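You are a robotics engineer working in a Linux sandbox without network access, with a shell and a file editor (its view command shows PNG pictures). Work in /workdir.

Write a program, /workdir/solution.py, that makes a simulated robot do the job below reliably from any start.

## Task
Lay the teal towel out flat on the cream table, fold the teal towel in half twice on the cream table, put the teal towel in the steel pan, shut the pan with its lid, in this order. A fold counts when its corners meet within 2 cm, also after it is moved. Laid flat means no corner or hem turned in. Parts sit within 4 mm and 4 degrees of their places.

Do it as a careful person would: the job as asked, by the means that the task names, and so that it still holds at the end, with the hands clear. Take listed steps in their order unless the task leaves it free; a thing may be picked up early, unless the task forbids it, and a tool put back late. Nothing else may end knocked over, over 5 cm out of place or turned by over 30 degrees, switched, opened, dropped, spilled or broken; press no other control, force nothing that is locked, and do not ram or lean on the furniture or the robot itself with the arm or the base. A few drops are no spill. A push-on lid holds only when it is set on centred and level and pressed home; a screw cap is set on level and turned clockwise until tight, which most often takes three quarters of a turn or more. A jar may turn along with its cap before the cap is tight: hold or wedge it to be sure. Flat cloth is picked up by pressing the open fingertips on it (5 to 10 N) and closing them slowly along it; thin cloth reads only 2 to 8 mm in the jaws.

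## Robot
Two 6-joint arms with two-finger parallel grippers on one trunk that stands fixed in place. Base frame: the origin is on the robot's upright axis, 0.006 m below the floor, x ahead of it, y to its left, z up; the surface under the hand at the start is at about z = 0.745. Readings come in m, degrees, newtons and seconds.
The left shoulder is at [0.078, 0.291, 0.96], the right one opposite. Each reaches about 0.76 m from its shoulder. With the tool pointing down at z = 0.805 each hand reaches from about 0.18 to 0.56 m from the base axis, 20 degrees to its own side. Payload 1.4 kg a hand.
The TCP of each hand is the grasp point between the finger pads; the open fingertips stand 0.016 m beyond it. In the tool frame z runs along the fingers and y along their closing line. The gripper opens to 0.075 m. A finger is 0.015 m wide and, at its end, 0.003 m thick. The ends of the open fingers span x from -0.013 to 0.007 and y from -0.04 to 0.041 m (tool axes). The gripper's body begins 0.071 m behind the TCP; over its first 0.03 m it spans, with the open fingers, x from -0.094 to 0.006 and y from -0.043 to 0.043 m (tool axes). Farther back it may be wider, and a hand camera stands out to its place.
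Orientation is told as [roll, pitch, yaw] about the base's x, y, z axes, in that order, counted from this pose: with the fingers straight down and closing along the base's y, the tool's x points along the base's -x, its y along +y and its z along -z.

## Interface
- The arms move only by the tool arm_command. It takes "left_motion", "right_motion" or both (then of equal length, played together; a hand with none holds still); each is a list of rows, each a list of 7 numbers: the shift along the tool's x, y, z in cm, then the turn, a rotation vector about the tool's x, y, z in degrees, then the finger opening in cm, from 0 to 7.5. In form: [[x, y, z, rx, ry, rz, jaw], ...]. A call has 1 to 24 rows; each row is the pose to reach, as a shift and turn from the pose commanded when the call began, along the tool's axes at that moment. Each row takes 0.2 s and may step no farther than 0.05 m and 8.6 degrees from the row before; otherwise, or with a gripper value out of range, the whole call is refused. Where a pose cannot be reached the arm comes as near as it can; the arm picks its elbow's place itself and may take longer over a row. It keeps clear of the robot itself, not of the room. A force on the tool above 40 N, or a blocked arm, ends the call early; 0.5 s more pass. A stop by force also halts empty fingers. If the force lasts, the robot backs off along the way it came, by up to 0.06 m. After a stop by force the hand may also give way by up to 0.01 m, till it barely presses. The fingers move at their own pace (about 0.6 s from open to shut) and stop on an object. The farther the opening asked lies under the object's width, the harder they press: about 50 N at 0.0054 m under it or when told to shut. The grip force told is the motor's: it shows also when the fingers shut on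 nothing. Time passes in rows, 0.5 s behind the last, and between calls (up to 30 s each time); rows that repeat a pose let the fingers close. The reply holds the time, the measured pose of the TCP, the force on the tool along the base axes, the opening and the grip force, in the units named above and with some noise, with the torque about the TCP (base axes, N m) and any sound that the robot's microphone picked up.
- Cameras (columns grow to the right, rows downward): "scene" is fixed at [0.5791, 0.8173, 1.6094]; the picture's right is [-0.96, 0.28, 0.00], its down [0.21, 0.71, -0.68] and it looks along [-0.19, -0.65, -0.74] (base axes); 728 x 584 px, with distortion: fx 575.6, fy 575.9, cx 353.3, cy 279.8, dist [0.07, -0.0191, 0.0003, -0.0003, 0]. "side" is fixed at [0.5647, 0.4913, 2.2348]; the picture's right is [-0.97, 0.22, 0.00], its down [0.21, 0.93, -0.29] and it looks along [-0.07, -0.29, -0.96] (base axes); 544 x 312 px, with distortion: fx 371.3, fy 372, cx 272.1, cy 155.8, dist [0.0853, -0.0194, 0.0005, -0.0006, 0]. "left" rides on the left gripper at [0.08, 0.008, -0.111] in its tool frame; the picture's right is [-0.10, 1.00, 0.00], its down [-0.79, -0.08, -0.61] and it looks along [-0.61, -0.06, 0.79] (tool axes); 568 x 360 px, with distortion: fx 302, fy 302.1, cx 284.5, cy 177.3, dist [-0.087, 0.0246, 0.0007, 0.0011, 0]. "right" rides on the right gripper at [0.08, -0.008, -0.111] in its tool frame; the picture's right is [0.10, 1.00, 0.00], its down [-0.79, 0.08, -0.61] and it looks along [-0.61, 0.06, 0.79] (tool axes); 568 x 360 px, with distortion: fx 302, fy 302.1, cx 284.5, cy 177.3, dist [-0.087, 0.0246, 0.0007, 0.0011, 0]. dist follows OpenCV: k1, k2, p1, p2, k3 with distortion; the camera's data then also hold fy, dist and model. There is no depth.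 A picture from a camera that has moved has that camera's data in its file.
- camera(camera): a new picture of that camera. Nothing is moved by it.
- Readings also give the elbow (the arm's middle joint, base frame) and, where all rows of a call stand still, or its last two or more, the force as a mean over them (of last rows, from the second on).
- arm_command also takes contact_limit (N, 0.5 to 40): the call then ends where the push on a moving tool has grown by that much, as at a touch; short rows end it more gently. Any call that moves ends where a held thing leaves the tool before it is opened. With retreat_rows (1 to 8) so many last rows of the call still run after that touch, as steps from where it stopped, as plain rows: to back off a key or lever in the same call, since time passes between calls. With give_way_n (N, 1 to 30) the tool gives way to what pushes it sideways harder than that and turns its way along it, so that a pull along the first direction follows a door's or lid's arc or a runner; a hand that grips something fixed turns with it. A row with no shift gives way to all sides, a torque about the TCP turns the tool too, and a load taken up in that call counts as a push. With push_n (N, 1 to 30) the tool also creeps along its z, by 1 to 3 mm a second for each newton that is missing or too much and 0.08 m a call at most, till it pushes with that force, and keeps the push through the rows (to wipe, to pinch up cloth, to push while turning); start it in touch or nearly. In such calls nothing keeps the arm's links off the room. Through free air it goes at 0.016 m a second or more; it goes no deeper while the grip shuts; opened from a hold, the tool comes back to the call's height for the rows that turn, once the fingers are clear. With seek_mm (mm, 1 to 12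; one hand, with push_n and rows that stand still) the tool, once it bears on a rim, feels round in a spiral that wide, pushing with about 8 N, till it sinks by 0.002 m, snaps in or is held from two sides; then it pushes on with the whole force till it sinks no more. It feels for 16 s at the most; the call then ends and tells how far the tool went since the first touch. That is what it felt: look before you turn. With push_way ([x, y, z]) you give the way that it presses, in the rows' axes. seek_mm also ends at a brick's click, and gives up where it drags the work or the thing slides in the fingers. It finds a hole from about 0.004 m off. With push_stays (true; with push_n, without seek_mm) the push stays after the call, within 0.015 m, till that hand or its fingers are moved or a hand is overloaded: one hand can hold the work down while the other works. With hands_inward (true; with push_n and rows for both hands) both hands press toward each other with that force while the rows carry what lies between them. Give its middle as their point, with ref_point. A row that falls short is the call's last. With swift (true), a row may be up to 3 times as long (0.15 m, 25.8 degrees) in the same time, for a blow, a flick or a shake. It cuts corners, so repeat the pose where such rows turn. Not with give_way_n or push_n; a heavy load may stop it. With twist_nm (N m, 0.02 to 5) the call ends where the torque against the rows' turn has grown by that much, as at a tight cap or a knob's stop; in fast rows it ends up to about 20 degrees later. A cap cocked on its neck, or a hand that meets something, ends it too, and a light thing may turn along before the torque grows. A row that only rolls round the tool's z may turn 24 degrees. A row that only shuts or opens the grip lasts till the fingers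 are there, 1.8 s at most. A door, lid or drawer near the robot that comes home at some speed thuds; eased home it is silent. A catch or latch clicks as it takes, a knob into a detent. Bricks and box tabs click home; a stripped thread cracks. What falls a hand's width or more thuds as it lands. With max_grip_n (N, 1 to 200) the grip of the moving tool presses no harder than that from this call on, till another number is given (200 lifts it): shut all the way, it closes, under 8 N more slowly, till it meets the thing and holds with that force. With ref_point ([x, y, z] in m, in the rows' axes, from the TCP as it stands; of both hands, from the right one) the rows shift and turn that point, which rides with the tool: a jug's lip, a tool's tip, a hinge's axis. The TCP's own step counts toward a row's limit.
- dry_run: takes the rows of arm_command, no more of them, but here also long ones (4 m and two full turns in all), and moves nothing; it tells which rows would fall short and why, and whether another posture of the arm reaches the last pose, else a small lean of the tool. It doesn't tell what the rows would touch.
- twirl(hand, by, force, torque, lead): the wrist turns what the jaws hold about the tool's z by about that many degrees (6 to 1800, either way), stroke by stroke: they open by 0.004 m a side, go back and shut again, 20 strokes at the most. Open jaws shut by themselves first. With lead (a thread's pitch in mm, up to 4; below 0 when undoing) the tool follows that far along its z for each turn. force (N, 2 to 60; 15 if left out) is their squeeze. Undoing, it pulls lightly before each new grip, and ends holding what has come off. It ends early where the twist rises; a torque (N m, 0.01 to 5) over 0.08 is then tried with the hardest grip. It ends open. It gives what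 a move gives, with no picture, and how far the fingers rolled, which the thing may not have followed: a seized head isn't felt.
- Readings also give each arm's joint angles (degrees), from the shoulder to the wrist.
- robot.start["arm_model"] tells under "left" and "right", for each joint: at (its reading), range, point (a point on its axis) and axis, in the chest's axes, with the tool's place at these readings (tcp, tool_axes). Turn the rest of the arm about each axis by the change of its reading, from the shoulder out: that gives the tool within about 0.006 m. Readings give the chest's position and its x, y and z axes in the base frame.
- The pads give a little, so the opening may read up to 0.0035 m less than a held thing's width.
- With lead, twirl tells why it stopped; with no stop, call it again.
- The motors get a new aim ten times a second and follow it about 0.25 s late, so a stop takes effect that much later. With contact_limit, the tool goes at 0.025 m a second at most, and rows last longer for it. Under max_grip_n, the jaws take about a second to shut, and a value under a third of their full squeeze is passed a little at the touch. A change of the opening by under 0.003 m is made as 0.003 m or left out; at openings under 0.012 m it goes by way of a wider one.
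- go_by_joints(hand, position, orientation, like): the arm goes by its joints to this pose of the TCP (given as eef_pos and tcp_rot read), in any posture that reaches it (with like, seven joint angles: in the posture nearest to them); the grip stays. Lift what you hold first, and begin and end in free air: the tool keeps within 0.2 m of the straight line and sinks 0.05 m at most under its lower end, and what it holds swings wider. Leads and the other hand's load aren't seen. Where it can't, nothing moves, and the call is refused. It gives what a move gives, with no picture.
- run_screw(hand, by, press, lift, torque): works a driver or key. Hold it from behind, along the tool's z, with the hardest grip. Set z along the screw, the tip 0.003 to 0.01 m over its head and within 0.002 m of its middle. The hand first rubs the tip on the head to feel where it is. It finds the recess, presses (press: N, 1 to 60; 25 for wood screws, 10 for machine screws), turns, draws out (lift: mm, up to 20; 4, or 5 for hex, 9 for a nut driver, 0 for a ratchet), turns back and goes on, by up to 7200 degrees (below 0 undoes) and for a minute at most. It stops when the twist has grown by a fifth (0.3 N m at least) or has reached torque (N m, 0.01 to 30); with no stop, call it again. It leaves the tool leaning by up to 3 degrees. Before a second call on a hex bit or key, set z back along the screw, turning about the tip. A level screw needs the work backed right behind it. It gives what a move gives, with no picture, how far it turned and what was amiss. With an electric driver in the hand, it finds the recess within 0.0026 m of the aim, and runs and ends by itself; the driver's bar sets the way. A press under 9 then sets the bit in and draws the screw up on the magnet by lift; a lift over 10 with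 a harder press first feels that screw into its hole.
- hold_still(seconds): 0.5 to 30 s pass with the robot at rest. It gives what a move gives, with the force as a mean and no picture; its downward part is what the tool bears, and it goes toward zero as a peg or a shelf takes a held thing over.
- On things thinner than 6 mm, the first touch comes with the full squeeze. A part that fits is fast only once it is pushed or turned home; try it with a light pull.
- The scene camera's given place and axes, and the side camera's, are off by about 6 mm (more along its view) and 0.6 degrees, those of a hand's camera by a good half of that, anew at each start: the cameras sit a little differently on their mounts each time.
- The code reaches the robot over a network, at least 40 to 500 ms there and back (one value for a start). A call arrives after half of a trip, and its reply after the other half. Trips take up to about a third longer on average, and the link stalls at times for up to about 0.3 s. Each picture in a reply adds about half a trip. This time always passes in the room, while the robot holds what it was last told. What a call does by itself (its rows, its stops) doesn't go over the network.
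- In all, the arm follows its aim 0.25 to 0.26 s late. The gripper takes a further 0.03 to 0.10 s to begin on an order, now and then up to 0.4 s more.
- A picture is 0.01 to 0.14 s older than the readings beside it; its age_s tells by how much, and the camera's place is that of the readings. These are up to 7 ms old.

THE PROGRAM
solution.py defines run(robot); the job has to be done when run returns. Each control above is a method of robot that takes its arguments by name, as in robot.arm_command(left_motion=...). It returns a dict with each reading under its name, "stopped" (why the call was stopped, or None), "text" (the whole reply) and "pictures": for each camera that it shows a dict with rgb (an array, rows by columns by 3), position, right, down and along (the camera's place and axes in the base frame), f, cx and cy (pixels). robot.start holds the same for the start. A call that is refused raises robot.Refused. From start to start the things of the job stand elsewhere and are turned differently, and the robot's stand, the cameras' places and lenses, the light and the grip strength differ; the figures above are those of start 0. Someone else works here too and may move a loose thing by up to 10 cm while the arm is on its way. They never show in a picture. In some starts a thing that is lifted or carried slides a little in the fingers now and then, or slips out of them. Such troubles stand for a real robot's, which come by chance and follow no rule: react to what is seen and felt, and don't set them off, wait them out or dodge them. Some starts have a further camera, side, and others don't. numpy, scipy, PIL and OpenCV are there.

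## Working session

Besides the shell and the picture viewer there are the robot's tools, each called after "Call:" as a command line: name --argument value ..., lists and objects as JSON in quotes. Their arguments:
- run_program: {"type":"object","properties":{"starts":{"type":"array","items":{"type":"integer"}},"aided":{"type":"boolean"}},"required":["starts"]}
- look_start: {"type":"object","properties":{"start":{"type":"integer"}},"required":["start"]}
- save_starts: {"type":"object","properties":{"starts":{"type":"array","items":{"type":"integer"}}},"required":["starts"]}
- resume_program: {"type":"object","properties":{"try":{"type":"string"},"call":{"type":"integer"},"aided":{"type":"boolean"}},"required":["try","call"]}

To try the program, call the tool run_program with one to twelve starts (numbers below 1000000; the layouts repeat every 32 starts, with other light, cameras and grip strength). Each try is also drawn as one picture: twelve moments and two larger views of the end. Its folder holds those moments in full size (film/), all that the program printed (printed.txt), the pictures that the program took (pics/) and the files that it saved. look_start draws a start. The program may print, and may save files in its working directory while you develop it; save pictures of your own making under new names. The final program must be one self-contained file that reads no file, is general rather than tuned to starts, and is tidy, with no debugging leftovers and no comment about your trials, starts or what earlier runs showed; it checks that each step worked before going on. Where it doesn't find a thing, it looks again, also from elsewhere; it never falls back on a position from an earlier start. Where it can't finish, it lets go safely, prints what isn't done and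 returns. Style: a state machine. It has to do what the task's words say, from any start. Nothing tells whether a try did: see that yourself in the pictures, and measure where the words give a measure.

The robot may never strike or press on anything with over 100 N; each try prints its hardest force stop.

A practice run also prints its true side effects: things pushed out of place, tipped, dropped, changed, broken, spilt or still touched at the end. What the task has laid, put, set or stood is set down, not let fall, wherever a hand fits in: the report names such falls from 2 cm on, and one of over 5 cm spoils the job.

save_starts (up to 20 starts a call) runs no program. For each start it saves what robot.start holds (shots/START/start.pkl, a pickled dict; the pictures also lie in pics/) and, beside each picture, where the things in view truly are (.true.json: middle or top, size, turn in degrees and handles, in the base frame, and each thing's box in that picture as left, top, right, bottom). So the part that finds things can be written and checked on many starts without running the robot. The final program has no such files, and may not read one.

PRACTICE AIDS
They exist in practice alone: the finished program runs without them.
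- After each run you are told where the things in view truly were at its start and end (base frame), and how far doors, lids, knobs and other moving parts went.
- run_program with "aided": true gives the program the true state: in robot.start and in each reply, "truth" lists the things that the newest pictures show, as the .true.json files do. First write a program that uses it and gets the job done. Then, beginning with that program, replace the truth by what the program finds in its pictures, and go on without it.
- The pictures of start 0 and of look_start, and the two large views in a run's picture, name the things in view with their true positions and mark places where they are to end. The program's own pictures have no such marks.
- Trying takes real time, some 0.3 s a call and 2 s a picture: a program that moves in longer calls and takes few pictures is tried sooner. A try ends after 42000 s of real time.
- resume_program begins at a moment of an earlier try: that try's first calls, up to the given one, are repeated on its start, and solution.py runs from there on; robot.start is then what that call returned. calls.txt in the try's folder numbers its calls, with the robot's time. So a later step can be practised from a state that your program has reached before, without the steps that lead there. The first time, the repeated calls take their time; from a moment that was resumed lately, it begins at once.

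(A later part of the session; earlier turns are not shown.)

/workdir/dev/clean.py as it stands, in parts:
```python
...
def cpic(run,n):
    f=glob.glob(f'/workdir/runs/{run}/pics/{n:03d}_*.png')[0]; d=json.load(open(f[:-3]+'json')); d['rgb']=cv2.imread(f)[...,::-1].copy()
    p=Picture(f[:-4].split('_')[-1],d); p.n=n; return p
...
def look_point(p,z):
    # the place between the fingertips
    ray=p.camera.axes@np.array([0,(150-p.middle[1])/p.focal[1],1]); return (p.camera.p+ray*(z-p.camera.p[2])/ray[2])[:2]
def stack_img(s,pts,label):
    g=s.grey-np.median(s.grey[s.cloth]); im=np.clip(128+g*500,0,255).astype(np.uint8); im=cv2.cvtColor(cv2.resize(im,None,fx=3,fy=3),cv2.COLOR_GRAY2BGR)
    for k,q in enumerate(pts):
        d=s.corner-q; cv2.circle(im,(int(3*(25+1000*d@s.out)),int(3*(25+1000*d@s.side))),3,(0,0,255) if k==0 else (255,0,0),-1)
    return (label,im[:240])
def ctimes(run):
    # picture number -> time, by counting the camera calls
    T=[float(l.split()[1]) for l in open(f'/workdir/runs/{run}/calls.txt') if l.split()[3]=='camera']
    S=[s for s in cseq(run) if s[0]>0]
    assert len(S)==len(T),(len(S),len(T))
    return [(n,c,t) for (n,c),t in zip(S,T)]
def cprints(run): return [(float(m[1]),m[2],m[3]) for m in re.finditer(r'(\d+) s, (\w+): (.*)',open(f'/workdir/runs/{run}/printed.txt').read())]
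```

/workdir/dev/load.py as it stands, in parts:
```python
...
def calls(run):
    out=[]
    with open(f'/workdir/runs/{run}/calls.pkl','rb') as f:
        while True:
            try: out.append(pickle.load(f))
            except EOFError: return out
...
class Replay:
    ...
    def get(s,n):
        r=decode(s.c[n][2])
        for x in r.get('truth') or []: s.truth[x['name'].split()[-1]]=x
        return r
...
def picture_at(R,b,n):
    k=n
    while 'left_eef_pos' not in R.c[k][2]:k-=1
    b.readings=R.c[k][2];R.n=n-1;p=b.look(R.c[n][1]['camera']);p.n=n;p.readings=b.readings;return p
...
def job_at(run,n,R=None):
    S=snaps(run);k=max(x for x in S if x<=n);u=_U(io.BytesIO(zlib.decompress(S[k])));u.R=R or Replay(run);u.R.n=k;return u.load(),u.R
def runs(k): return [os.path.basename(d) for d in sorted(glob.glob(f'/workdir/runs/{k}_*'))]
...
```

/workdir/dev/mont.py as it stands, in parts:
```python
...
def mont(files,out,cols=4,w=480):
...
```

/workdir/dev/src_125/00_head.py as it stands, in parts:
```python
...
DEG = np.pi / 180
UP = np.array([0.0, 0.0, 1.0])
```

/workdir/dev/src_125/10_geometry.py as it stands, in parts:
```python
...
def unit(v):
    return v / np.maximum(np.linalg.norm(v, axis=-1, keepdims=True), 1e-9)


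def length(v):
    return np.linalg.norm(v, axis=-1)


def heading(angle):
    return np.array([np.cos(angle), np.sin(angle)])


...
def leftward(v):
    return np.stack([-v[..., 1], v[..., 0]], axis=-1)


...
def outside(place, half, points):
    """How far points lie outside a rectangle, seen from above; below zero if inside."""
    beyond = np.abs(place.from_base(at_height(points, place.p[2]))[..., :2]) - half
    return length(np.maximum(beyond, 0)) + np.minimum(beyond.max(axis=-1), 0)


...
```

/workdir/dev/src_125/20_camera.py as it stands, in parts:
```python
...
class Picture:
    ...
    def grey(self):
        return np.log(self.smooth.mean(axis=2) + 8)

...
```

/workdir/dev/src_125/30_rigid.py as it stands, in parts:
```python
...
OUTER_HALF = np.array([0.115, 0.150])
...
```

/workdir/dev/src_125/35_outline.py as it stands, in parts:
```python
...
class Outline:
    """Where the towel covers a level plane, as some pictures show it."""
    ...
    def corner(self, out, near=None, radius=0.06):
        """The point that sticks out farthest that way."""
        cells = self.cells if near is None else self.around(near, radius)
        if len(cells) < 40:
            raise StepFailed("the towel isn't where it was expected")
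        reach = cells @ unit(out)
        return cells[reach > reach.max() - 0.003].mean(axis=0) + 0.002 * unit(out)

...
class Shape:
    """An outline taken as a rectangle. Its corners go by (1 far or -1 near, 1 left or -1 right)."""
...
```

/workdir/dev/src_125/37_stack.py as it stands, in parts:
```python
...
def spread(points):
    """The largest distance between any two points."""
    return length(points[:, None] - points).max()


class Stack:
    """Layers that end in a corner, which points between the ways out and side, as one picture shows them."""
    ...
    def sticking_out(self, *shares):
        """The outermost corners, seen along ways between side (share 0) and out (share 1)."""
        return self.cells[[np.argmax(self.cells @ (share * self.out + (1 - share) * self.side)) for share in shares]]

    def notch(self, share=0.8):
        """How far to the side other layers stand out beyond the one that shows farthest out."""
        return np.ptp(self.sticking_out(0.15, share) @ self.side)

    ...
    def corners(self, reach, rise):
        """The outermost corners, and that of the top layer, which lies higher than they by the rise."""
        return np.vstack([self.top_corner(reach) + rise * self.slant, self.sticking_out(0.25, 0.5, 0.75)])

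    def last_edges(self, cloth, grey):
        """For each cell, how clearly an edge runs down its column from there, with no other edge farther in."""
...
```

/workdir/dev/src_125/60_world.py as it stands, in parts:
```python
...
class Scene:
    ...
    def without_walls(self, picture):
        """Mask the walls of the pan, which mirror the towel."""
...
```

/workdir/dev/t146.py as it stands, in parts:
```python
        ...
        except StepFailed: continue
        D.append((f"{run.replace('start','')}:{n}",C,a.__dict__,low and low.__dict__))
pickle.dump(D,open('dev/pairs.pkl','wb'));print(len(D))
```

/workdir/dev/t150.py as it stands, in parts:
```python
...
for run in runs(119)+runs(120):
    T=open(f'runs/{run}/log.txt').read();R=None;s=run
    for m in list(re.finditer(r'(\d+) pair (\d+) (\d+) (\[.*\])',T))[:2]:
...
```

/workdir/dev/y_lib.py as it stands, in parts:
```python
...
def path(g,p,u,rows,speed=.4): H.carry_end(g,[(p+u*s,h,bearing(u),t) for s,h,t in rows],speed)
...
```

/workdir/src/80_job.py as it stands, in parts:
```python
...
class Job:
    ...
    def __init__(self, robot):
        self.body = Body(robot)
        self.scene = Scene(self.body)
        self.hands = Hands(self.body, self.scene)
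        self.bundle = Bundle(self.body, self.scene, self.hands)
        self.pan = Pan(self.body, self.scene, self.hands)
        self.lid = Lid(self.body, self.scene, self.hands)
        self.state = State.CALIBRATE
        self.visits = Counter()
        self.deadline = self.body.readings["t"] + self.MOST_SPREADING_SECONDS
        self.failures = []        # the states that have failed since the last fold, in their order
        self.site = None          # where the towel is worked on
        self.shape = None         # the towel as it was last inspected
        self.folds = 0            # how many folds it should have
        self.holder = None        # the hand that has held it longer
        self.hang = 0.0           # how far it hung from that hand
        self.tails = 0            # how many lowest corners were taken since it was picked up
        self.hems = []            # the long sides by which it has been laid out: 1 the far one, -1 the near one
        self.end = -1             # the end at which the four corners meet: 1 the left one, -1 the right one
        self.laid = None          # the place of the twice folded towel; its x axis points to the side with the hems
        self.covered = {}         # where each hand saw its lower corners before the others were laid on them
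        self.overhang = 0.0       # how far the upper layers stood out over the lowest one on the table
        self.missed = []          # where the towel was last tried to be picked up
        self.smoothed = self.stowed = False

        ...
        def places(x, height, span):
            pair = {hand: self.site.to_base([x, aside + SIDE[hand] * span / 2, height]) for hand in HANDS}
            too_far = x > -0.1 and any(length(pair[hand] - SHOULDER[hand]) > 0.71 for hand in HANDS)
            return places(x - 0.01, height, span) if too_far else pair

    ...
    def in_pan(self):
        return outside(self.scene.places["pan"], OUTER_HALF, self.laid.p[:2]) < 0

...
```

View /workdir/dev/t.png

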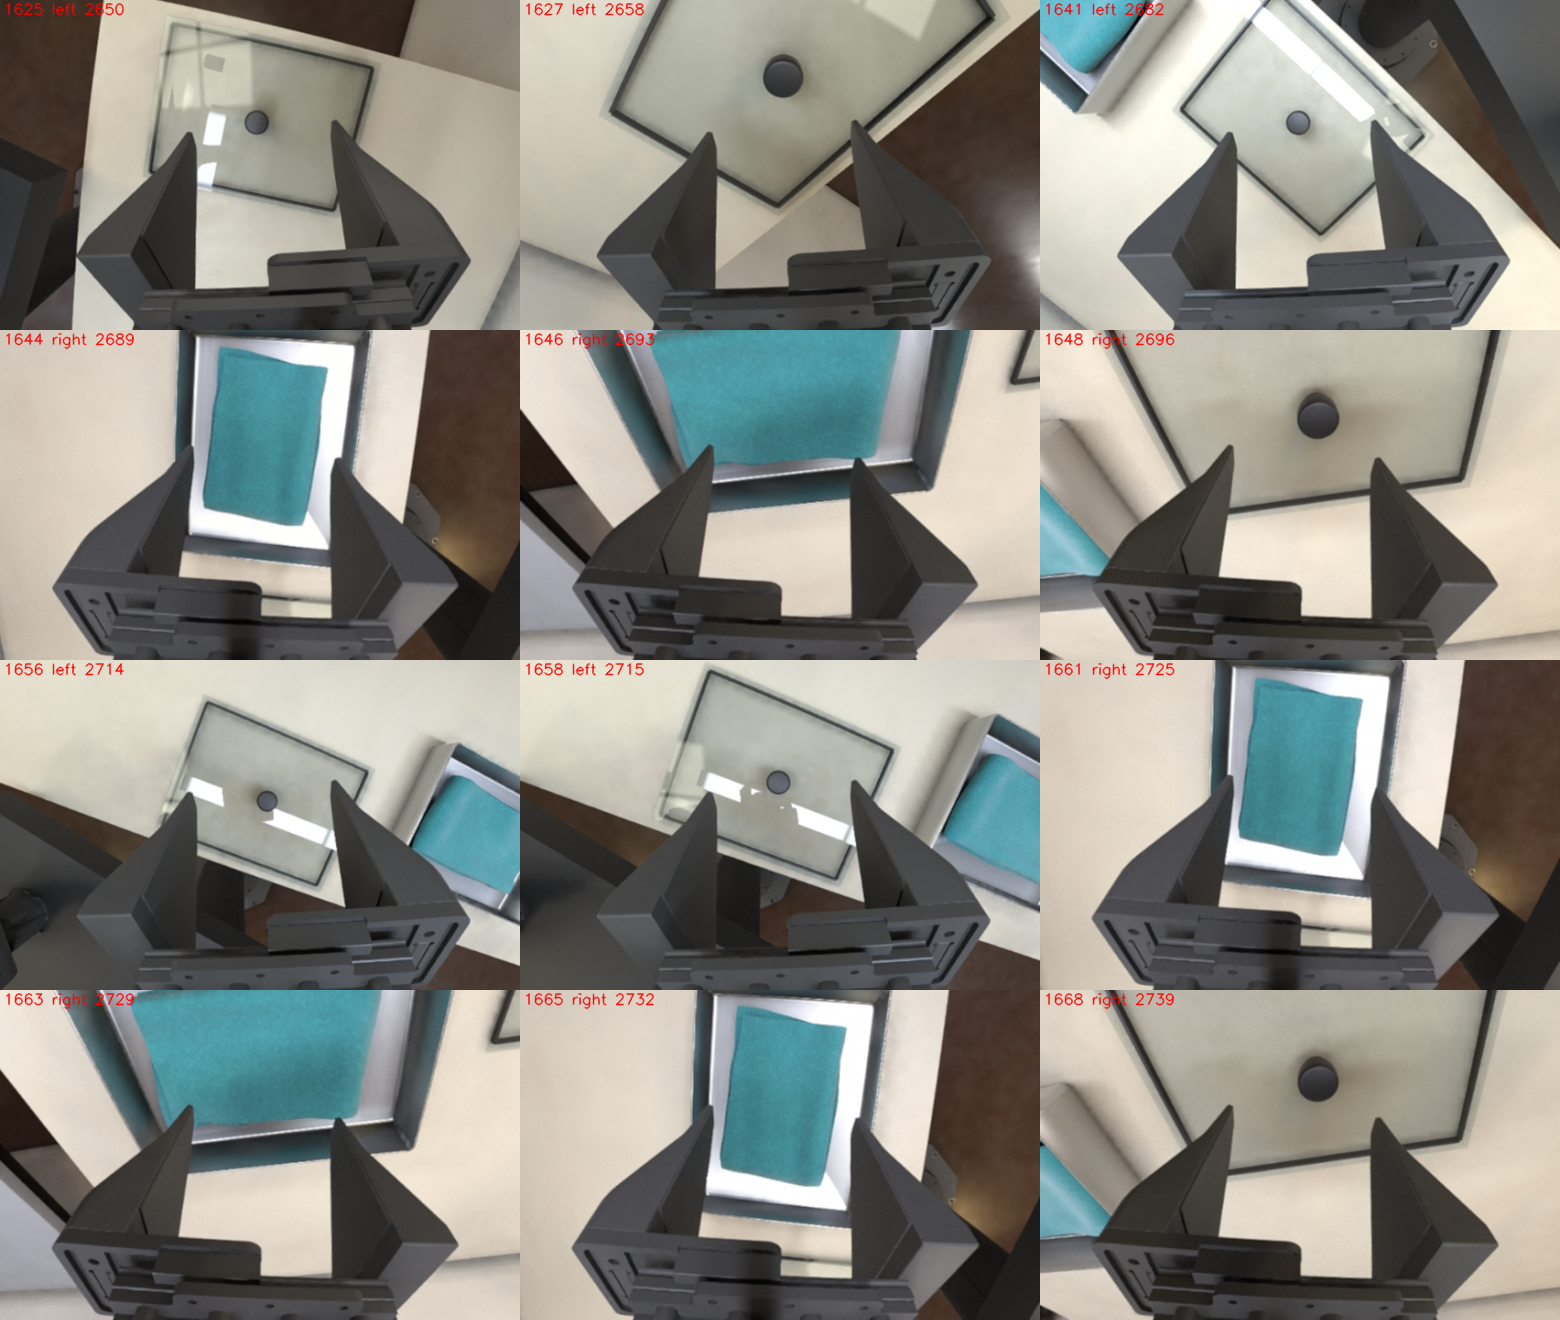

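View /workdir/dev/t1.png

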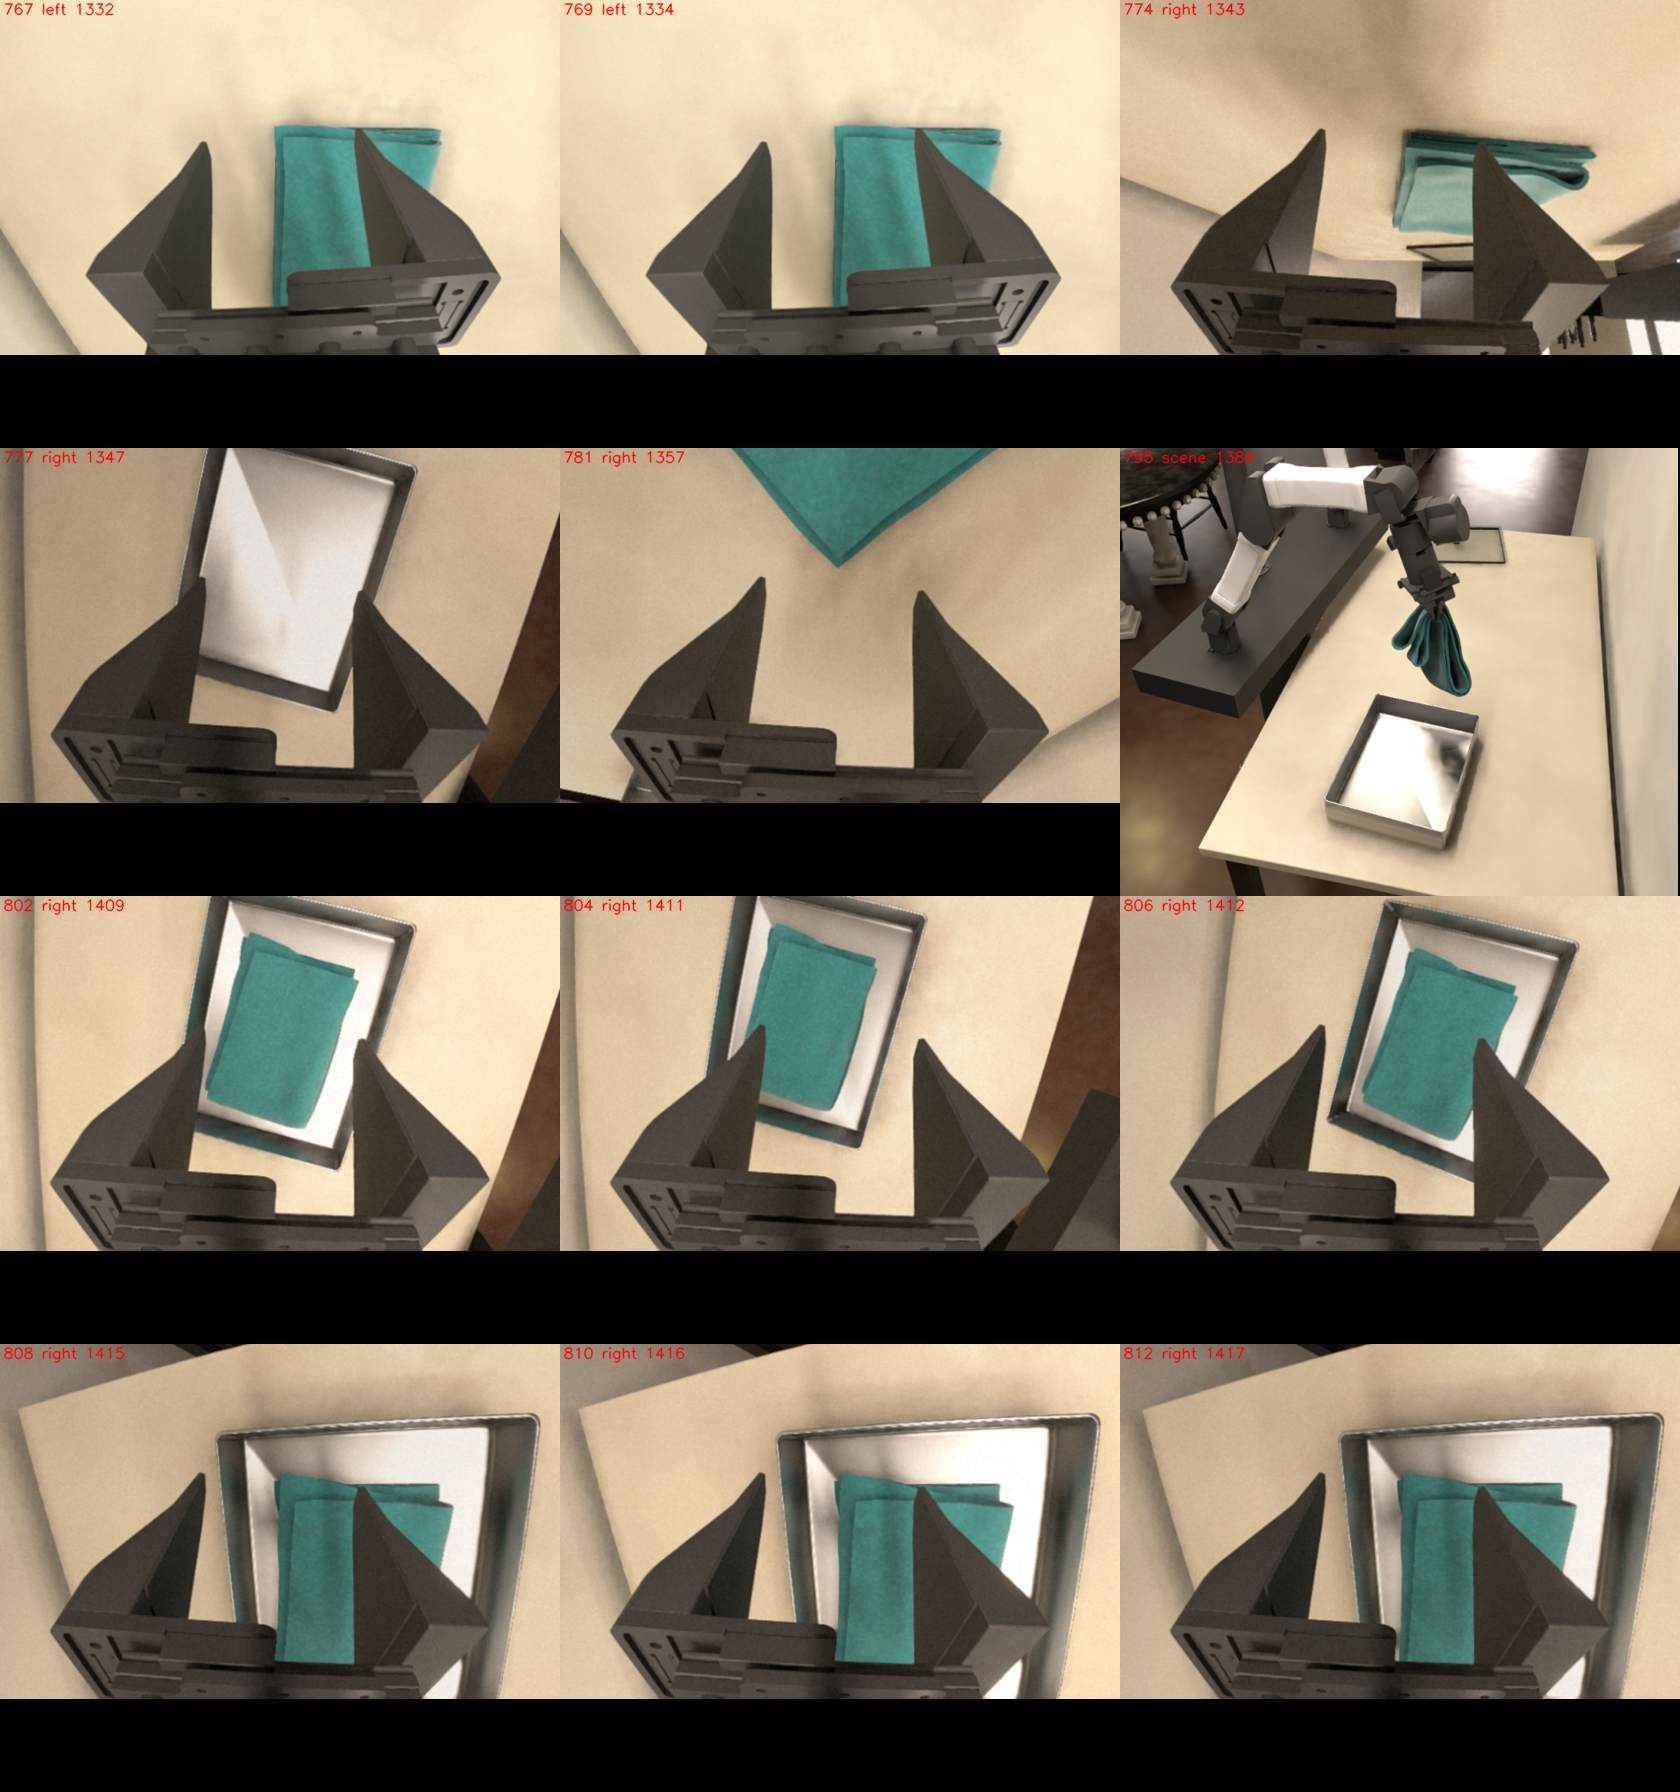

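```bash
cd /workdir && ls dev/t13[0-9].py && grep -l stack_img dev/*.py && cat dev/t131.py | head -40; cat src/20_camera.py | sed -n 1,94p
```

```text
dev/t130.py
dev/t131.py
dev/t132.py
dev/t133.py
dev/t134.py
dev/t135.py
dev/t136.py
dev/t137.py
dev/t138.py
dev/t139.py
dev/clean.py
exec(open('/workdir/dev/clean.py').read())
L=[]
for n in (305,651,814,930,1091,1287):
    p=cpic('124_start2007',n); z=.745
    side,out=heading(0),leftward(heading(0))
    s=Stack(p,z,look_point(p,z),out,side,.08); c=p.project(at_height(s.corner,z))
    M=np.array([[6,0,300-6*c[0]],[0,6,100-6*c[1]]]); im=cv2.warpAffine((255*(p.rgb/255)**.55).astype(np.uint8),M,(480,240),flags=cv2.INTER_CUBIC)[...,::-1].copy()
    m=cv2.warpAffine(p.towel*255,M,(480,240))>127
    cv2.drawContours(im,cv2.findContours(m.astype(np.uint8),0,1)[0],-1,(0,0,255),1)
    L.append((str(n),im))
mont(L,'dev/t.png',3,480)


# ---------------------------------------------------------------- pictures

class Picture:
    """A picture with its lens and the pose of its camera (axes: right, down, along)."""

    def __init__(self, name, data):
        self.name = name
        self.rgb = np.asarray(data["rgb"], np.uint8)
        self.focal = np.array([data["f"], data.get("fy", data["f"])], float)
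        self.middle = np.array([data["cx"], data["cy"]], float)
        self.dist = np.asarray(data.get("dist", np.zeros(5)), float)
        axes = np.column_stack([data["right"], data["down"], data["along"]])
        self.told = Pose(np.asarray(data["position"], float), turn(turn_vector(axes)))
        self.camera = self.told
        self.posture = None
        self.hidden = np.zeros(self.rgb.shape[:2], np.uint8)

    def project(self, points, camera=None):
        local = (camera or self.camera).from_base(points)
        x, y = np.moveaxis(local[..., :2] / np.maximum(local[..., 2:], 1e-3), -1, 0)
        k1, k2, p1, p2, k3 = self.dist
        r2 = np.minimum(x * x + y * y, 1.8)
        xy = np.clip(x * y, -1, 1)
        gain = 1 + r2 * (k1 + r2 * (k2 + r2 * k3))
        bent = np.stack([x * gain + 2 * p1 * xy + p2 * (r2 + 2 * np.minimum(x * x, 1.8)),
                         y * gain + 2 * p2 * xy + p1 * (r2 + 2 * np.minimum(y * y, 1.8))], axis=-1)
        return np.clip(bent * self.focal + self.middle, -2e4, 2e4)

    def hide_balls(self, balls):
        for ball, pixel, local in zip(balls, self.project(balls[:, :3]), self.camera.from_base(balls[:, :3])):
            if local[2] > 0.45 * length(local):
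                radius = self.focal[0] * ball[3] * length(local) / local[2] ** 2
                cv2.circle(self.hidden, pixel.round().astype(int).tolist(), int(radius), 1, -1)

    def hide_hull(self, points):
        local = self.camera.from_base(points)
        ahead = points[local[:, 2] > 0.4 * length(local)]
        if len(ahead) > 2:
            cv2.fillConvexPoly(self.hidden, cv2.convexHull(self.project(ahead).round().astype(np.int32)), 1)

    def hide_fingers(self, tool, jaw):
        """Mask the fingers and the body of a hand."""
        for side in (1, -1):
            self.hide_hull(tool.to_base((FINGER + [0, jaw / 2, 0]) * [1, side, 1]))
        self.hide_hull(tool.to_base(box_corners(PALM)))

    @cached_property
    def smooth(self):
        return cv2.GaussianBlur(self.rgb.astype(np.float32), (0, 0), 0.7)

    @cached_property
    def tealness(self):
        """How much more green and blue than red each pixel is, beyond the bright table's share."""
        red, green, blue = np.moveaxis(self.smooth + 6, 2, 0)
        ratio = np.log((green + blue) / 2 / red)
        bright = red >= 0.75 * np.percentile(red[::4, ::4], 96)
        return ratio - np.percentile(ratio[bright], 30)

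    @cached_property
    def towel(self):
        """Mask of the teal pixels."""
        _, green, blue = np.moveaxis(self.smooth + 6, 2, 0)
        sure = ((self.tealness > 0.5) & (np.abs(np.log(green / blue)) < 0.32)).astype(np.uint8)
        sure = cv2.morphologyEx(sure, cv2.MORPH_OPEN, disc(1))
        grown = ndimage.binary_dilation(sure, iterations=40, mask=self.tealness > 0.4)
        grown = ndimage.binary_dilation(grown, iterations=4, mask=self.tealness > 0.29)
        return cv2.morphologyEx(grown.astype(np.uint8), cv2.MORPH_CLOSE, disc(2))

    @cached_property
    def grey(self):
        return np.log(self.smooth.mean(axis=2) + 8)

    @cached_property
    def clear_grey(self):
        """Log brightness; not a number on the robot and on the towel."""
        return np.where(cv2.dilate(self.hidden | self.towel, disc(3)) > 0, np.float32(np.nan), self.grey)

    @cached_property
    def dark_lines(self):
        lines = cv2.morphologyEx(self.grey, cv2.MORPH_BLACKHAT, disc(9 if self.name in HANDS else 4))
        return np.where(np.isnan(self.clear_grey), np.float32(np.nan), lines)


def disc(radius):
    return cv2.getStructuringElement(cv2.MORPH_ELLIPSE, (2 * radius + 1,) * 2)


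def sample(image, pixels, outside=0.0):
    pixels = np.asarray(pixels, np.float32)
    values = cv2.remap(np.asarray(image, np.float32), pixels.reshape(-1, pixels.shape[-2], 2), None,
                       cv2.INTER_LINEAR, borderValue=(outside,) * 3)
    return values.reshape(pixels.shape[:-1] + image.shape[2:])
```

```bash
cd /workdir && cat > dev/t151.py <<'E'
exec(open('/workdir/dev/clean.py').read())
L=[];z=.744
for n in (808,810,812):
    p=cpic('125_start2014',n)
    side=heading(0);out=-leftward(side)
    s=Stack(p,z,look_point(p,z),out,side,.08);c=s.corners(.045,.01);print(n,spread(c),1000*(s.corner-c)@np.c_[side,out],s.slant)
    L.append(stack_img(s,c,str(n)))
    a,b=s.last_edges(s.cloth,s.grey),s.last_edges(s.cloth.T,s.grey.T).T
    for m in (a,b): L.append(('',cv2.cvtColor(cv2.resize((m*255).astype(np.uint8),None,fx=3,fy=3),cv2.COLOR_GRAY2BGR)[:240]))
mont(L,'dev/t.png',3,450)
E
python3 dev/t151.py; ls -la dev/*.pkl; grep -ln "top_corner\|corners(0.045\|corners(.045" dev/t1[0-4]*.py dev/t9*.py
```

```text
808 0.030292753709137612 [[17.164 23.283]
 [-3.     5.   ]
 [ 4.    -4.   ]
 [ 4.    -4.   ]] [-0.216 -0.072]
810 0.027790606736300325 [[19.149 20.299]
 [-3.     5.   ]
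 [ 3.    -2.   ]
 [ 4.    -3.   ]] [-0.215 -0.07 ]
812 0.008493995107369366 [[ 3.15  -3.754]
 [-2.     3.   ]
 [-2.     3.   ]
 [ 4.    -3.   ]] [-0.215 -0.075]
-rw-r--r-- 1 agent agent 134920134 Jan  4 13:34 dev/corners.pkl
-rw-r--r-- 1 agent agent 579258625 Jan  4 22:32 dev/corners2.pkl
-rw-r--r-- 1 agent agent     40738 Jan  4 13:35 dev/f1.pkl
-rw-r--r-- 1 agent agent     28484 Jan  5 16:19 dev/folds.pkl
-rw-r--r-- 1 agent agent       634 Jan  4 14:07 dev/jobs.pkl
-rw-r--r-- 1 agent agent  13586661 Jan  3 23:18 dev/obs1.pkl
-rw-r--r-- 1 agent agent  13586661 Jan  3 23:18 dev/obs18.pkl
-rw-r--r-- 1 agent agent  13586661 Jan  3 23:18 dev/obs22.pkl
-rw-r--r-- 1 agent agent  13586661 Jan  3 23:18 dev/obs8.pkl
-rw-r--r-- 1 agent agent  64924073 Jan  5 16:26 dev/pairs.pkl
-rw-r--r-- 1 agent agent 178933986 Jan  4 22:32 dev/rows.pkl
-rw-r--r-- 1 agent agent      3074 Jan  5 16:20 dev/stows.pkl
-rw-r--r-- 1 agent agent 162829136 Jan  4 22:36 dev/tables.pkl
```

View /workdir/dev/t.png

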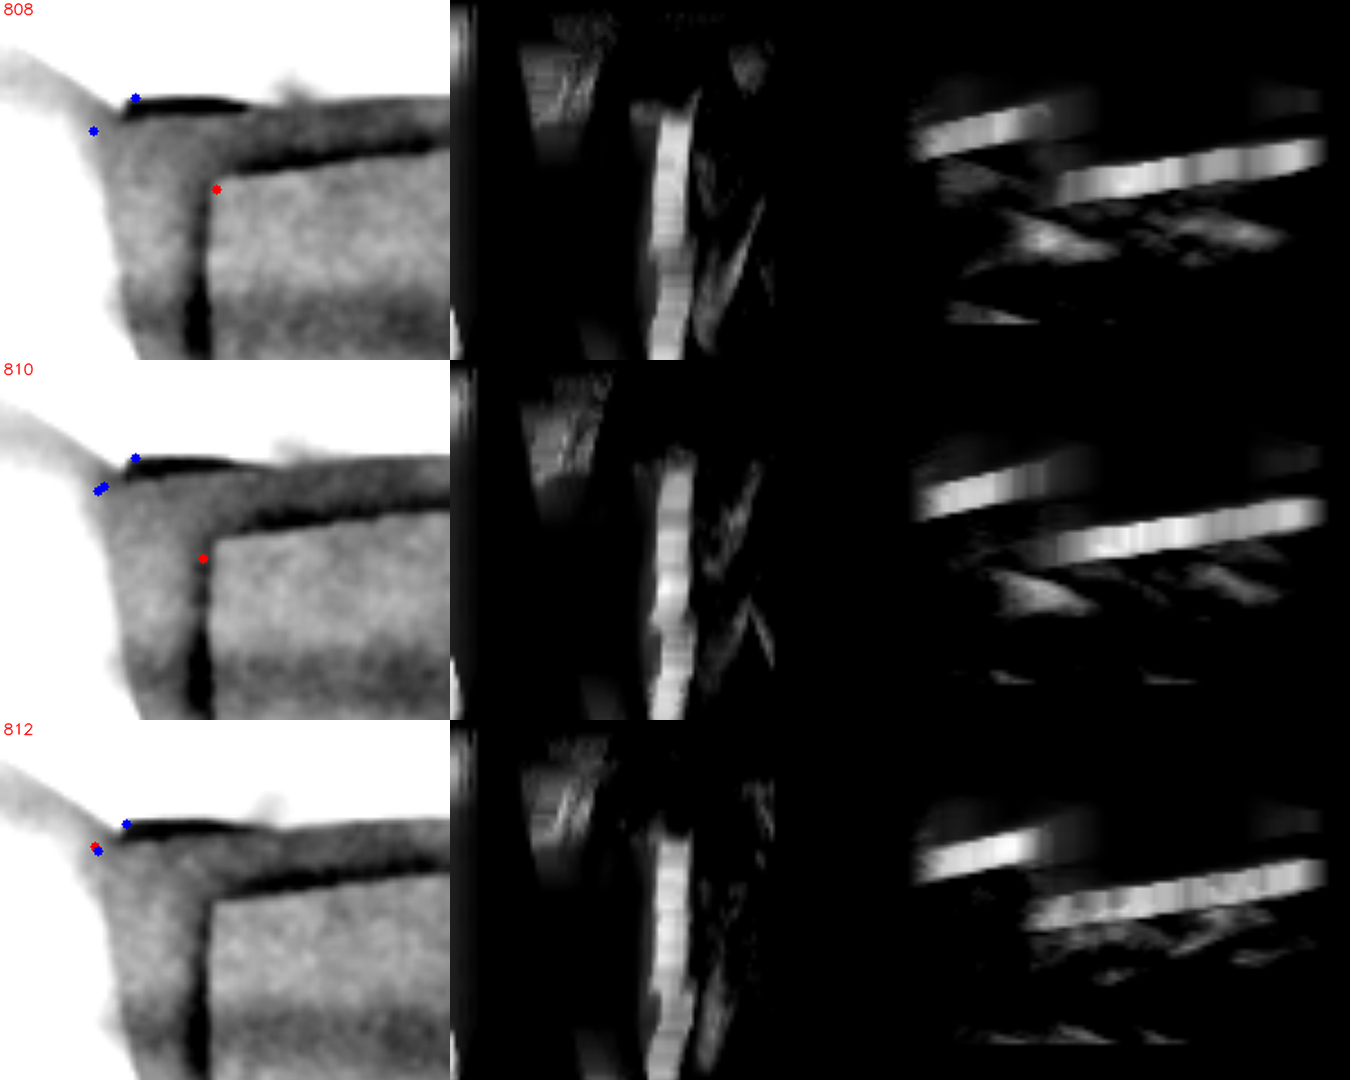

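```bash
cd /workdir && grep -l "corners2.pkl\|rows.pkl\|tables.pkl" dev/*.py; for f in $(grep -l "corners2.pkl','wb\|rows.pkl','wb" dev/*.py); do echo "== $f"; cat $f; done; for k in $(seq 95 123); do echo -n "$k:$(cat runs/$(printf %03d $k)_*/log.txt 2>/dev/null | grep -c 'CHECK_PAN')/$(cat runs/$(printf %03d $k)_*/log.txt 2>/dev/null| grep -c ' stacks ')/$(ls runs/$(printf %03d $k)_*/calls.pkl 2>/dev/null| wc -l) "; done
```

```text
dev/t55.py
dev/t56.py
dev/t81.py
dev/t82.py
dev/t85.py
dev/t86.py
== dev/t55.py
exec(open('/workdir/dev/load.py').read())
# collect steep pictures of stacked corners (2 or 4 layers) with truth
out=pickle.load(open('/workdir/dev/corners2.pkl','rb')) if os.path.exists('/workdir/dev/corners2.pkl') else []
for run in sum((runs(k) for k in sys.argv[1:]),[]):
    ns=logs(run,'FOLD_ONCE')
    if not ns or any(o['run']==run for o in out): continue
    job,R=job_at(run,ns[0]);b=job.body;z=job.scene.table_z;T=None;rd=None
    for n,(name,kw,r) in enumerate(R.c):
        T=None
        for x in r.get('truth') or []:
            if 'towel' in x['name']:T=np.array(x['own_corners']);mid=np.array(x['centre']);op=x['lies_open']
            if x['name']=='steel pan':pan=np.array(x.get('centre') or x['top'])
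        if 'right_opening' in r: rd=r
        if name!='camera' or kw['camera'] not in HANDS or T is None or n<ns[0] or min(rd[h+'_opening'] for h in HANDS)<.025 or T[:,2].max()>z+.05: continue
        D=length(T[:,None,:2]-T[:,:2])
        groups=[[0,1,2,3]] if D.max()<.06 else [[1,2],[0,3]] if max(D[1,2],D[0,3])<.04 and D[0,1]>.42 and op>.45 else []
        for g in groups:
            C=T[g];C=C[np.argsort(C[:,2])];p=picture_at(R,b,n);d=p.camera.p-C.mean(0);px=p.project(C.mean(0))
            if not(25<px[0]<543 and 25<px[1]<335) or p.hidden[int(px[1]),int(px[0])] or length(d)>.5: continue
            out.append(dict(run=run,n=n,T=C,mid=mid,z=z,hand=kw['camera'],raw=r['pictures'][kw['camera']],cam=(p.camera.p,p.camera.axes),hidden=np.packbits(p.hidden>0),inpan=length((mid-pan)[:2])<.08,dist=length(d),el=np.arcsin(unit(d)[2])/DEG,az=bearing(d)/DEG))
pickle.dump(out,open('/workdir/dev/corners2.pkl','wb'))
print(len(out),Counter((len(o['T']),o['inpan'],int(o['dist']*20)/20,int(o['el']/15)*15) for o in out).most_common(16))
== dev/t81.py
exec(open('/workdir/dev/t56.py').read())
S=[o for o in O if len(o['T'])==4 and o['el']>55 and o['dist']<.45];rows=[]
for o in S:
    p=pic(o);d=(o['T'].mean(0)-o['mid'])[:2];h=o['z']+.018;T=o['T'][:,:2]
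    try:
        ol=Outline([p],h,T.mean(0),.12);c,dg=ol.tip(unit(d),T.mean(0),.05)
        e=-1 if wrap(bearing(dg)-bearing(d))>0 else 1
        out=heading(bearing(d)+e*34*DEG);side=-e*leftward(out)
        s=Stack(p,h,c,out,side)
    except StepFailed: continue
    v=p.camera.p-at_height(s.corner,h);sl=v[:2]/v[2]
    sc=(s.last_edges(s.cloth,s.grey)+.02)*(s.last_edges(s.cloth.T,s.grey.T).T+.02)
    rows.append(dict(run=o['run'],n=o['n'],inpan=o['inpan'],dist=o['dist'],sl=sl,out=out,side=side,sc=sc,grid=s.grid,st=s.sticking_out(.25,.5,.75),T=o['T']-UP*o['z']))
pickle.dump(rows,open('/workdir/dev/rows.pkl','wb'));print(len(rows))
95:0/0/1 96:0/0/1 97:0/0/1 98:3/0/12 99:1/17/12 100:0/0/1 101:0/0/1 102:0/0/1 103:0/0/1 104:0/0/1 105:0/0/1 106:0/0/1 107:0/0/1 108:0/0/1 109:0/3/1 110:21/54/12 111:0/0/1 112:0/0/1 113:9/31/12 114:1/3/1 115:8/69/12 116:0/0/0 117:0/0/0 118:8/25/12 119:10/31/12 120:9/27/12 121:0/0/12 122:0/0/7 123:0/0/7 
```

```bash
cd /workdir && cat > dev/t152.py <<'E'
exec(open('/workdir/dev/clean.py').read())
D=[]
def pack(s): d=dict(s.__dict__);d['grid']=np.float32(d['grid']);return d
for k in sys.argv[2:]:
  for run in runs(k):
    T=open(f'runs/{run}/log.txt').read();R=None
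    for m in re.finditer(r'(\d+) stacks (\[.*?\]) (\[.*?\]) ?(-?\d+)?',T):
        n=int(m[1])
        try:
            job,R=job_at(run,n,R);b=job.body
            yaw=float(re.findall(r'shape \[.*?\] yaw (-?\d+)',T[:m.start()])[-1])*DEG
            cams=[j for j in range(n-12,n+1) if R.c[j][0]=='camera'][-3:]
            P=[job.scene.without_walls(picture_at(R,b,j)) for j in cams]
            C=np.array(R.truth['towel']['own_corners']);C=C[np.argsort(C[:,2])]
            if spread(C[:,:2])>.08: continue
            side=heading(yaw);out=job.end*leftward(side)
            S=[Stack(p,job.scene.table_z+.014,C[:,:2].mean(0),out,side) for p in P]
        except (StepFailed,IndexError,ValueError) as e: print(run,n,e);continue
        D.append(dict(name=f"{run.replace('start','')}:{n}",C=C-UP*job.scene.table_z,S=[pack(s) for s in S],pan=job.in_pan(),logged=m[2],wall=outside(job.scene.places['pan'],OUTER_HALF,S[-1].corner),overhang=getattr(job,'overhang',None)))
pickle.dump(D,open(sys.argv[1],'wb'));print(len(D),sum(d['pan'] for d in D))
E
(timeout 500 python3 dev/t152.py dev/stA.pkl 099 110 113 114 120 & timeout 500 python3 dev/t152.py dev/stB.pkl 115 118 119; wait); ls runs/125_start2014; head -c 600 runs/125_start2014/pics/812_right.json
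```

```text
123 20
121 27
calls.txt
film
film.png
pics
printed.txt
solution.py
{"position": [0.5325, -0.5315, 1.0154], "right": [-0.9767, 0.0615, -0.2056], "down": [0.0158, 0.976, 0.217], "along": [0.2141, 0.2087, -0.9543], "f": 302.0, "cx": 284.5, "cy": 177.3, "fy": 302.1, "dist": [-0.087, 0.0246, 0.0007, 0.0011, 0], "model": "radial", "age_s": 0.043}
```

```bash
cd /workdir && cat > dev/t153.py <<'E'
exec(open('/workdir/dev/clean.py').read())
TRUE={2012:16.3,2013:16.1,2014:27.2,2015:13.3,2016:18.4,2017:14.4,2018:11.2,2019:18.7,2021:14.9}
D=[]
for run in runs(124)+runs(125):
    if not os.path.exists(f'runs/{run}/calls.txt'): continue
    try:T=ctimes(run)
    except Exception: continue
    PR=[x for x in cprints(run) if x[1]=='CHECK_PAN' and 'within' in x[2]]
    for i,(t,st,txt) in enumerate(PR):
        ns=[n for n,c,tt in T if tt<t+.6][-3:];S=[];z=.754
        try:
            p=cpic(run,ns[0]-2);sh=Shape(Outline([p],z,look_point(p,z),.2,True),0)
            for n in ns:
                p=cpic(run,n);near=look_point(p,z);d=near-sh.centre
                side,out=sh.across*np.sign(d@sh.across),sh.along*np.sign(d@sh.along)
                ol=Outline([p],z,near,.2,True);c=ol.corner(out+side,near,.06)
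                S.append(Stack(p,z,c-.02*unit(out+side),out,side,.03).__dict__)
        except StepFailed as e: print(run,t,e);continue
        g=TRUE.get(int(run[-4:])) if i==len(PR)-1 else None
        D.append(dict(name=f"{run.replace('start','')}:{ns[0]}",C=None,true=g,S=S,pan=True,logged=txt.split()[-2],wall=-1,overhang=0))
pickle.dump(D,open('dev/stC.pkl','wb'));print(len(D))
E
python3 dev/t153.py; cat > dev/t154.py <<'E'
exec(open('/workdir/dev/clean.py').read())
def mk(d): s=Stack.__new__(Stack);s.__dict__=d;return s
D=sum((pickle.load(open(f'dev/st{x}.pkl','rb')) for x in 'ABC'),[])
def raw_lines(self,cloth,grey):
    step = np.roll(grey, -2, axis=1) - np.roll(grey, 1, axis=1)
    step -= np.maximum(ndimage.median_filter(step, (3, 13)), 0)
    step = np.where(np.roll(cloth, 3, axis=1), step / self.CLEAR_STEP, 1.0)
    step = np.clip(np.where(cloth, step, 0), -1.5, 1.5)
    return [np.max([np.mean([np.roll(step, (-down, -round(slant * down)), axis=(0, 1)) for down in range(2, n)],axis=0) for slant in np.arange(-0.3, 0.31, 0.075)], axis=0) for n in (24,32)]
for d in D:
    if d['C'] is not None: d['true']=1000*spread(d['C'][:,:2])
    for s in d['S']:
        o=mk(s);s['A']=raw_lines(o,o.cloth,o.grey);s['B']=raw_lines(o,o.cloth.T,o.grey.T);s['st']=o.sticking_out(.25,.5,.75);s['notch']=o.notch();del s['cells']
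pickle.dump(D,open('dev/stD.pkl','wb'))
E
python3 dev/t154.py; cat > dev/t155.py <<'E'
exec(open('/workdir/dev/clean.py').read())
def mk(d): s=Stack.__new__(Stack);s.__dict__=d;return s
D=pickle.load(open('dev/stD.pkl','rb'))
def last(l,sup):
    L=np.interp(l,(0.2,0.7,1.5),(0,0.8,1));L[:,72:]=0
    Q=np.interp(l,*sup);Q[:,72:]=0
    return L*(1-np.max([np.roll(Q,-k,axis=1) for k in range(7,28)],axis=0))
OLD=((0.2,0.7,1.5),(0,0.8,1))
def top(s,prior=.03,sup=OLD,k=0):
    sc=(last(s['A'][k],sup)+.02)*(last(s['B'][k],sup).T+.02)/(1+(length(s['grid']-s['corner'])/prior)**2)
    return s['grid'][np.unravel_index(sc[:70,:70].argmax(),(70,70))]
def gaps(d,**kw): return [1000*spread(np.vstack([top(s,**kw)+.01*s['slant'],s['st']])) for s in d['S']]
if __name__=='__main__':
  K=[d for d in D if d['true']];t=np.array([d['true'] for d in K]);pan=np.array([d['pan'] for d in K])
  for k in (0,1):
   for sup in (OLD,((.35,.7,1.5),(0,.8,1)),((.45,.8,1.5),(0,.85,1))):
    for prior in (.03,.045,.07):
        G=np.array([gaps(d,prior=prior,sup=sup,k=k) for d in K]);g=np.median(G,1);e=g-t;E=G-t[:,None]
        print(k,sup[0][0],prior,f"mean {e.mean():.1f} mad {np.abs(e).mean():.2f} single under6 {(E<-6).sum()} over6 {(E>6).sum()} | med under6 {(e<-6).sum()} over6 {(e>6).sum()} | FA {((g<18.8)&(t>20.5)).sum()}/{(t>20.5).sum()} FR {((g>18.8)&(t<18)).sum()}/{(t<18).sum()} | pan FA {((g<18.8)&(t>20.5)&pan).sum()} FR {((g>18.8)&(t<18)&pan).sum()}/{((t<18)&pan).sum()} | max FA {((G.max(1)<22)&(g<18.8)&(t>20.5)&pan).sum()} FR {(((G.max(1)>22)|(g>18.8))&(t<18)&pan).sum()}",G[[d['name'].startswith('125_2014') for d in K]].round())
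E
python3 dev/t155.py
```

```text
30
0 0.2 0.03 mean -0.9 mad 3.35 single under6 94 over6 139 | med under6 24 over6 12 | FA 15/48 FR 18/161 | pan FA 5 FR 9/35 | max FA 3 FR 9 [[29. 28.  8.]]
0 0.2 0.045 mean -0.7 mad 3.34 single under6 87 over6 149 | med under6 23 over6 13 | FA 15/48 FR 20/161 | pan FA 5 FR 10/35 | max FA 3 FR 10 [[29. 28. 28.]]
0 0.2 0.07 mean -0.4 mad 3.39 single under6 78 over6 167 | med under6 23 over6 16 | FA 13/48 FR 22/161 | pan FA 5 FR 10/35 | max FA 3 FR 10 [[30. 28. 28.]]
0 0.35 0.03 mean -1.5 mad 3.45 single under6 107 over6 125 | med under6 31 over6 7 | FA 19/48 FR 14/161 | pan FA 6 FR 8/35 | max FA 4 FR 9 [[25. 25.  8.]]
0 0.35 0.045 mean -1.3 mad 3.45 single under6 101 over6 135 | med under6 29 over6 9 | FA 17/48 FR 15/161 | pan FA 5 FR 8/35 | max FA 3 FR 9 [[25. 25. 26.]]
0 0.35 0.07 mean -1.1 mad 3.42 single under6 94 over6 141 | med under6 27 over6 10 | FA 16/48 FR 17/161 | pan FA 5 FR 9/35 | max FA 3 FR 9 [[25. 25. 26.]]
0 0.45 0.03 mean -2.2 mad 3.73 single under6 126 over6 103 | med under6 36 over6 6 | FA 23/48 FR 10/161 | pan FA 7 FR 6/35 | max FA 5 FR 7 [[10. 11.  8.]]
0 0.45 0.045 mean -2.0 mad 3.64 single under6 118 over6 119 | med under6 35 over6 6 | FA 23/48 FR 11/161 | pan FA 7 FR 6/35 | max FA 4 FR 7 [[10. 25.  8.]]
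0 0.45 0.07 mean -1.7 mad 3.50 single under6 114 over6 128 | med under6 32 over6 7 | FA 20/48 FR 11/161 | pan FA 6 FR 6/35 | max FA 4 FR 7 [[25. 25. 25.]]
1 0.2 0.03 mean -0.0 mad 3.53 single under6 89 over6 153 | med under6 23 over6 17 | FA 12/48 FR 28/161 | pan FA 4 FR 14/35 | max FA 2 FR 14 [[28. 27. 28.]]
1 0.2 0.045 mean 0.3 mad 3.52 single under6 76 over6 177 | med under6 21 over6 20 | FA 12/48 FR 32/161 | pan FA 4 FR 14/35 | max FA 2 FR 14 [[28. 27. 28.]]
1 0.2 0.07 mean 0.5 mad 3.68 single under6 72 over6 189 | med under6 21 over6 22 | FA 12/48 FR 40/161 | pan FA 4 FR 15/35 | max FA 2 FR 15 [[28. 27. 28.]]
1 0.35 0.03 mean -0.6 mad 3.47 single under6 92 over6 136 | med under6 25 over6 13 | FA 13/48 FR 19/161 | pan FA 5 FR 11/35 | max FA 4 FR 11 [[26. 26. 26.]]
1 0.35 0.045 mean -0.5 mad 3.51 single under6 88 over6 147 | med under6 25 over6 14 | FA 12/48 FR 21/161 | pan FA 5 FR 12/35 | max FA 4 FR 12 [[26. 26. 26.]]
1 0.35 0.07 mean -0.2 mad 3.48 single under6 79 over6 160 | med under6 23 over6 15 | FA 12/48 FR 23/161 | pan FA 5 FR 13/35 | max FA 4 FR 13 [[26. 26. 26.]]
1 0.45 0.03 mean -1.2 mad 3.37 single under6 109 over6 117 | med under6 28 over6 8 | FA 14/48 FR 15/161 | pan FA 5 FR 10/35 | max FA 4 FR 10 [[25. 26. 26.]]
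1 0.45 0.045 mean -1.1 mad 3.37 single under6 105 over6 127 | med under6 28 over6 8 | FA 14/48 FR 16/161 | pan FA 5 FR 10/35 | max FA 4 FR 10 [[25. 26. 26.]]
1 0.45 0.07 mean -0.9 mad 3.38 single under6 97 over6 139 | med under6 26 over6 10 | FA 14/48 FR 16/161 | pan FA 5 FR 10/35 | max FA 4 FR 10 [[25. 26. 26.]]
```

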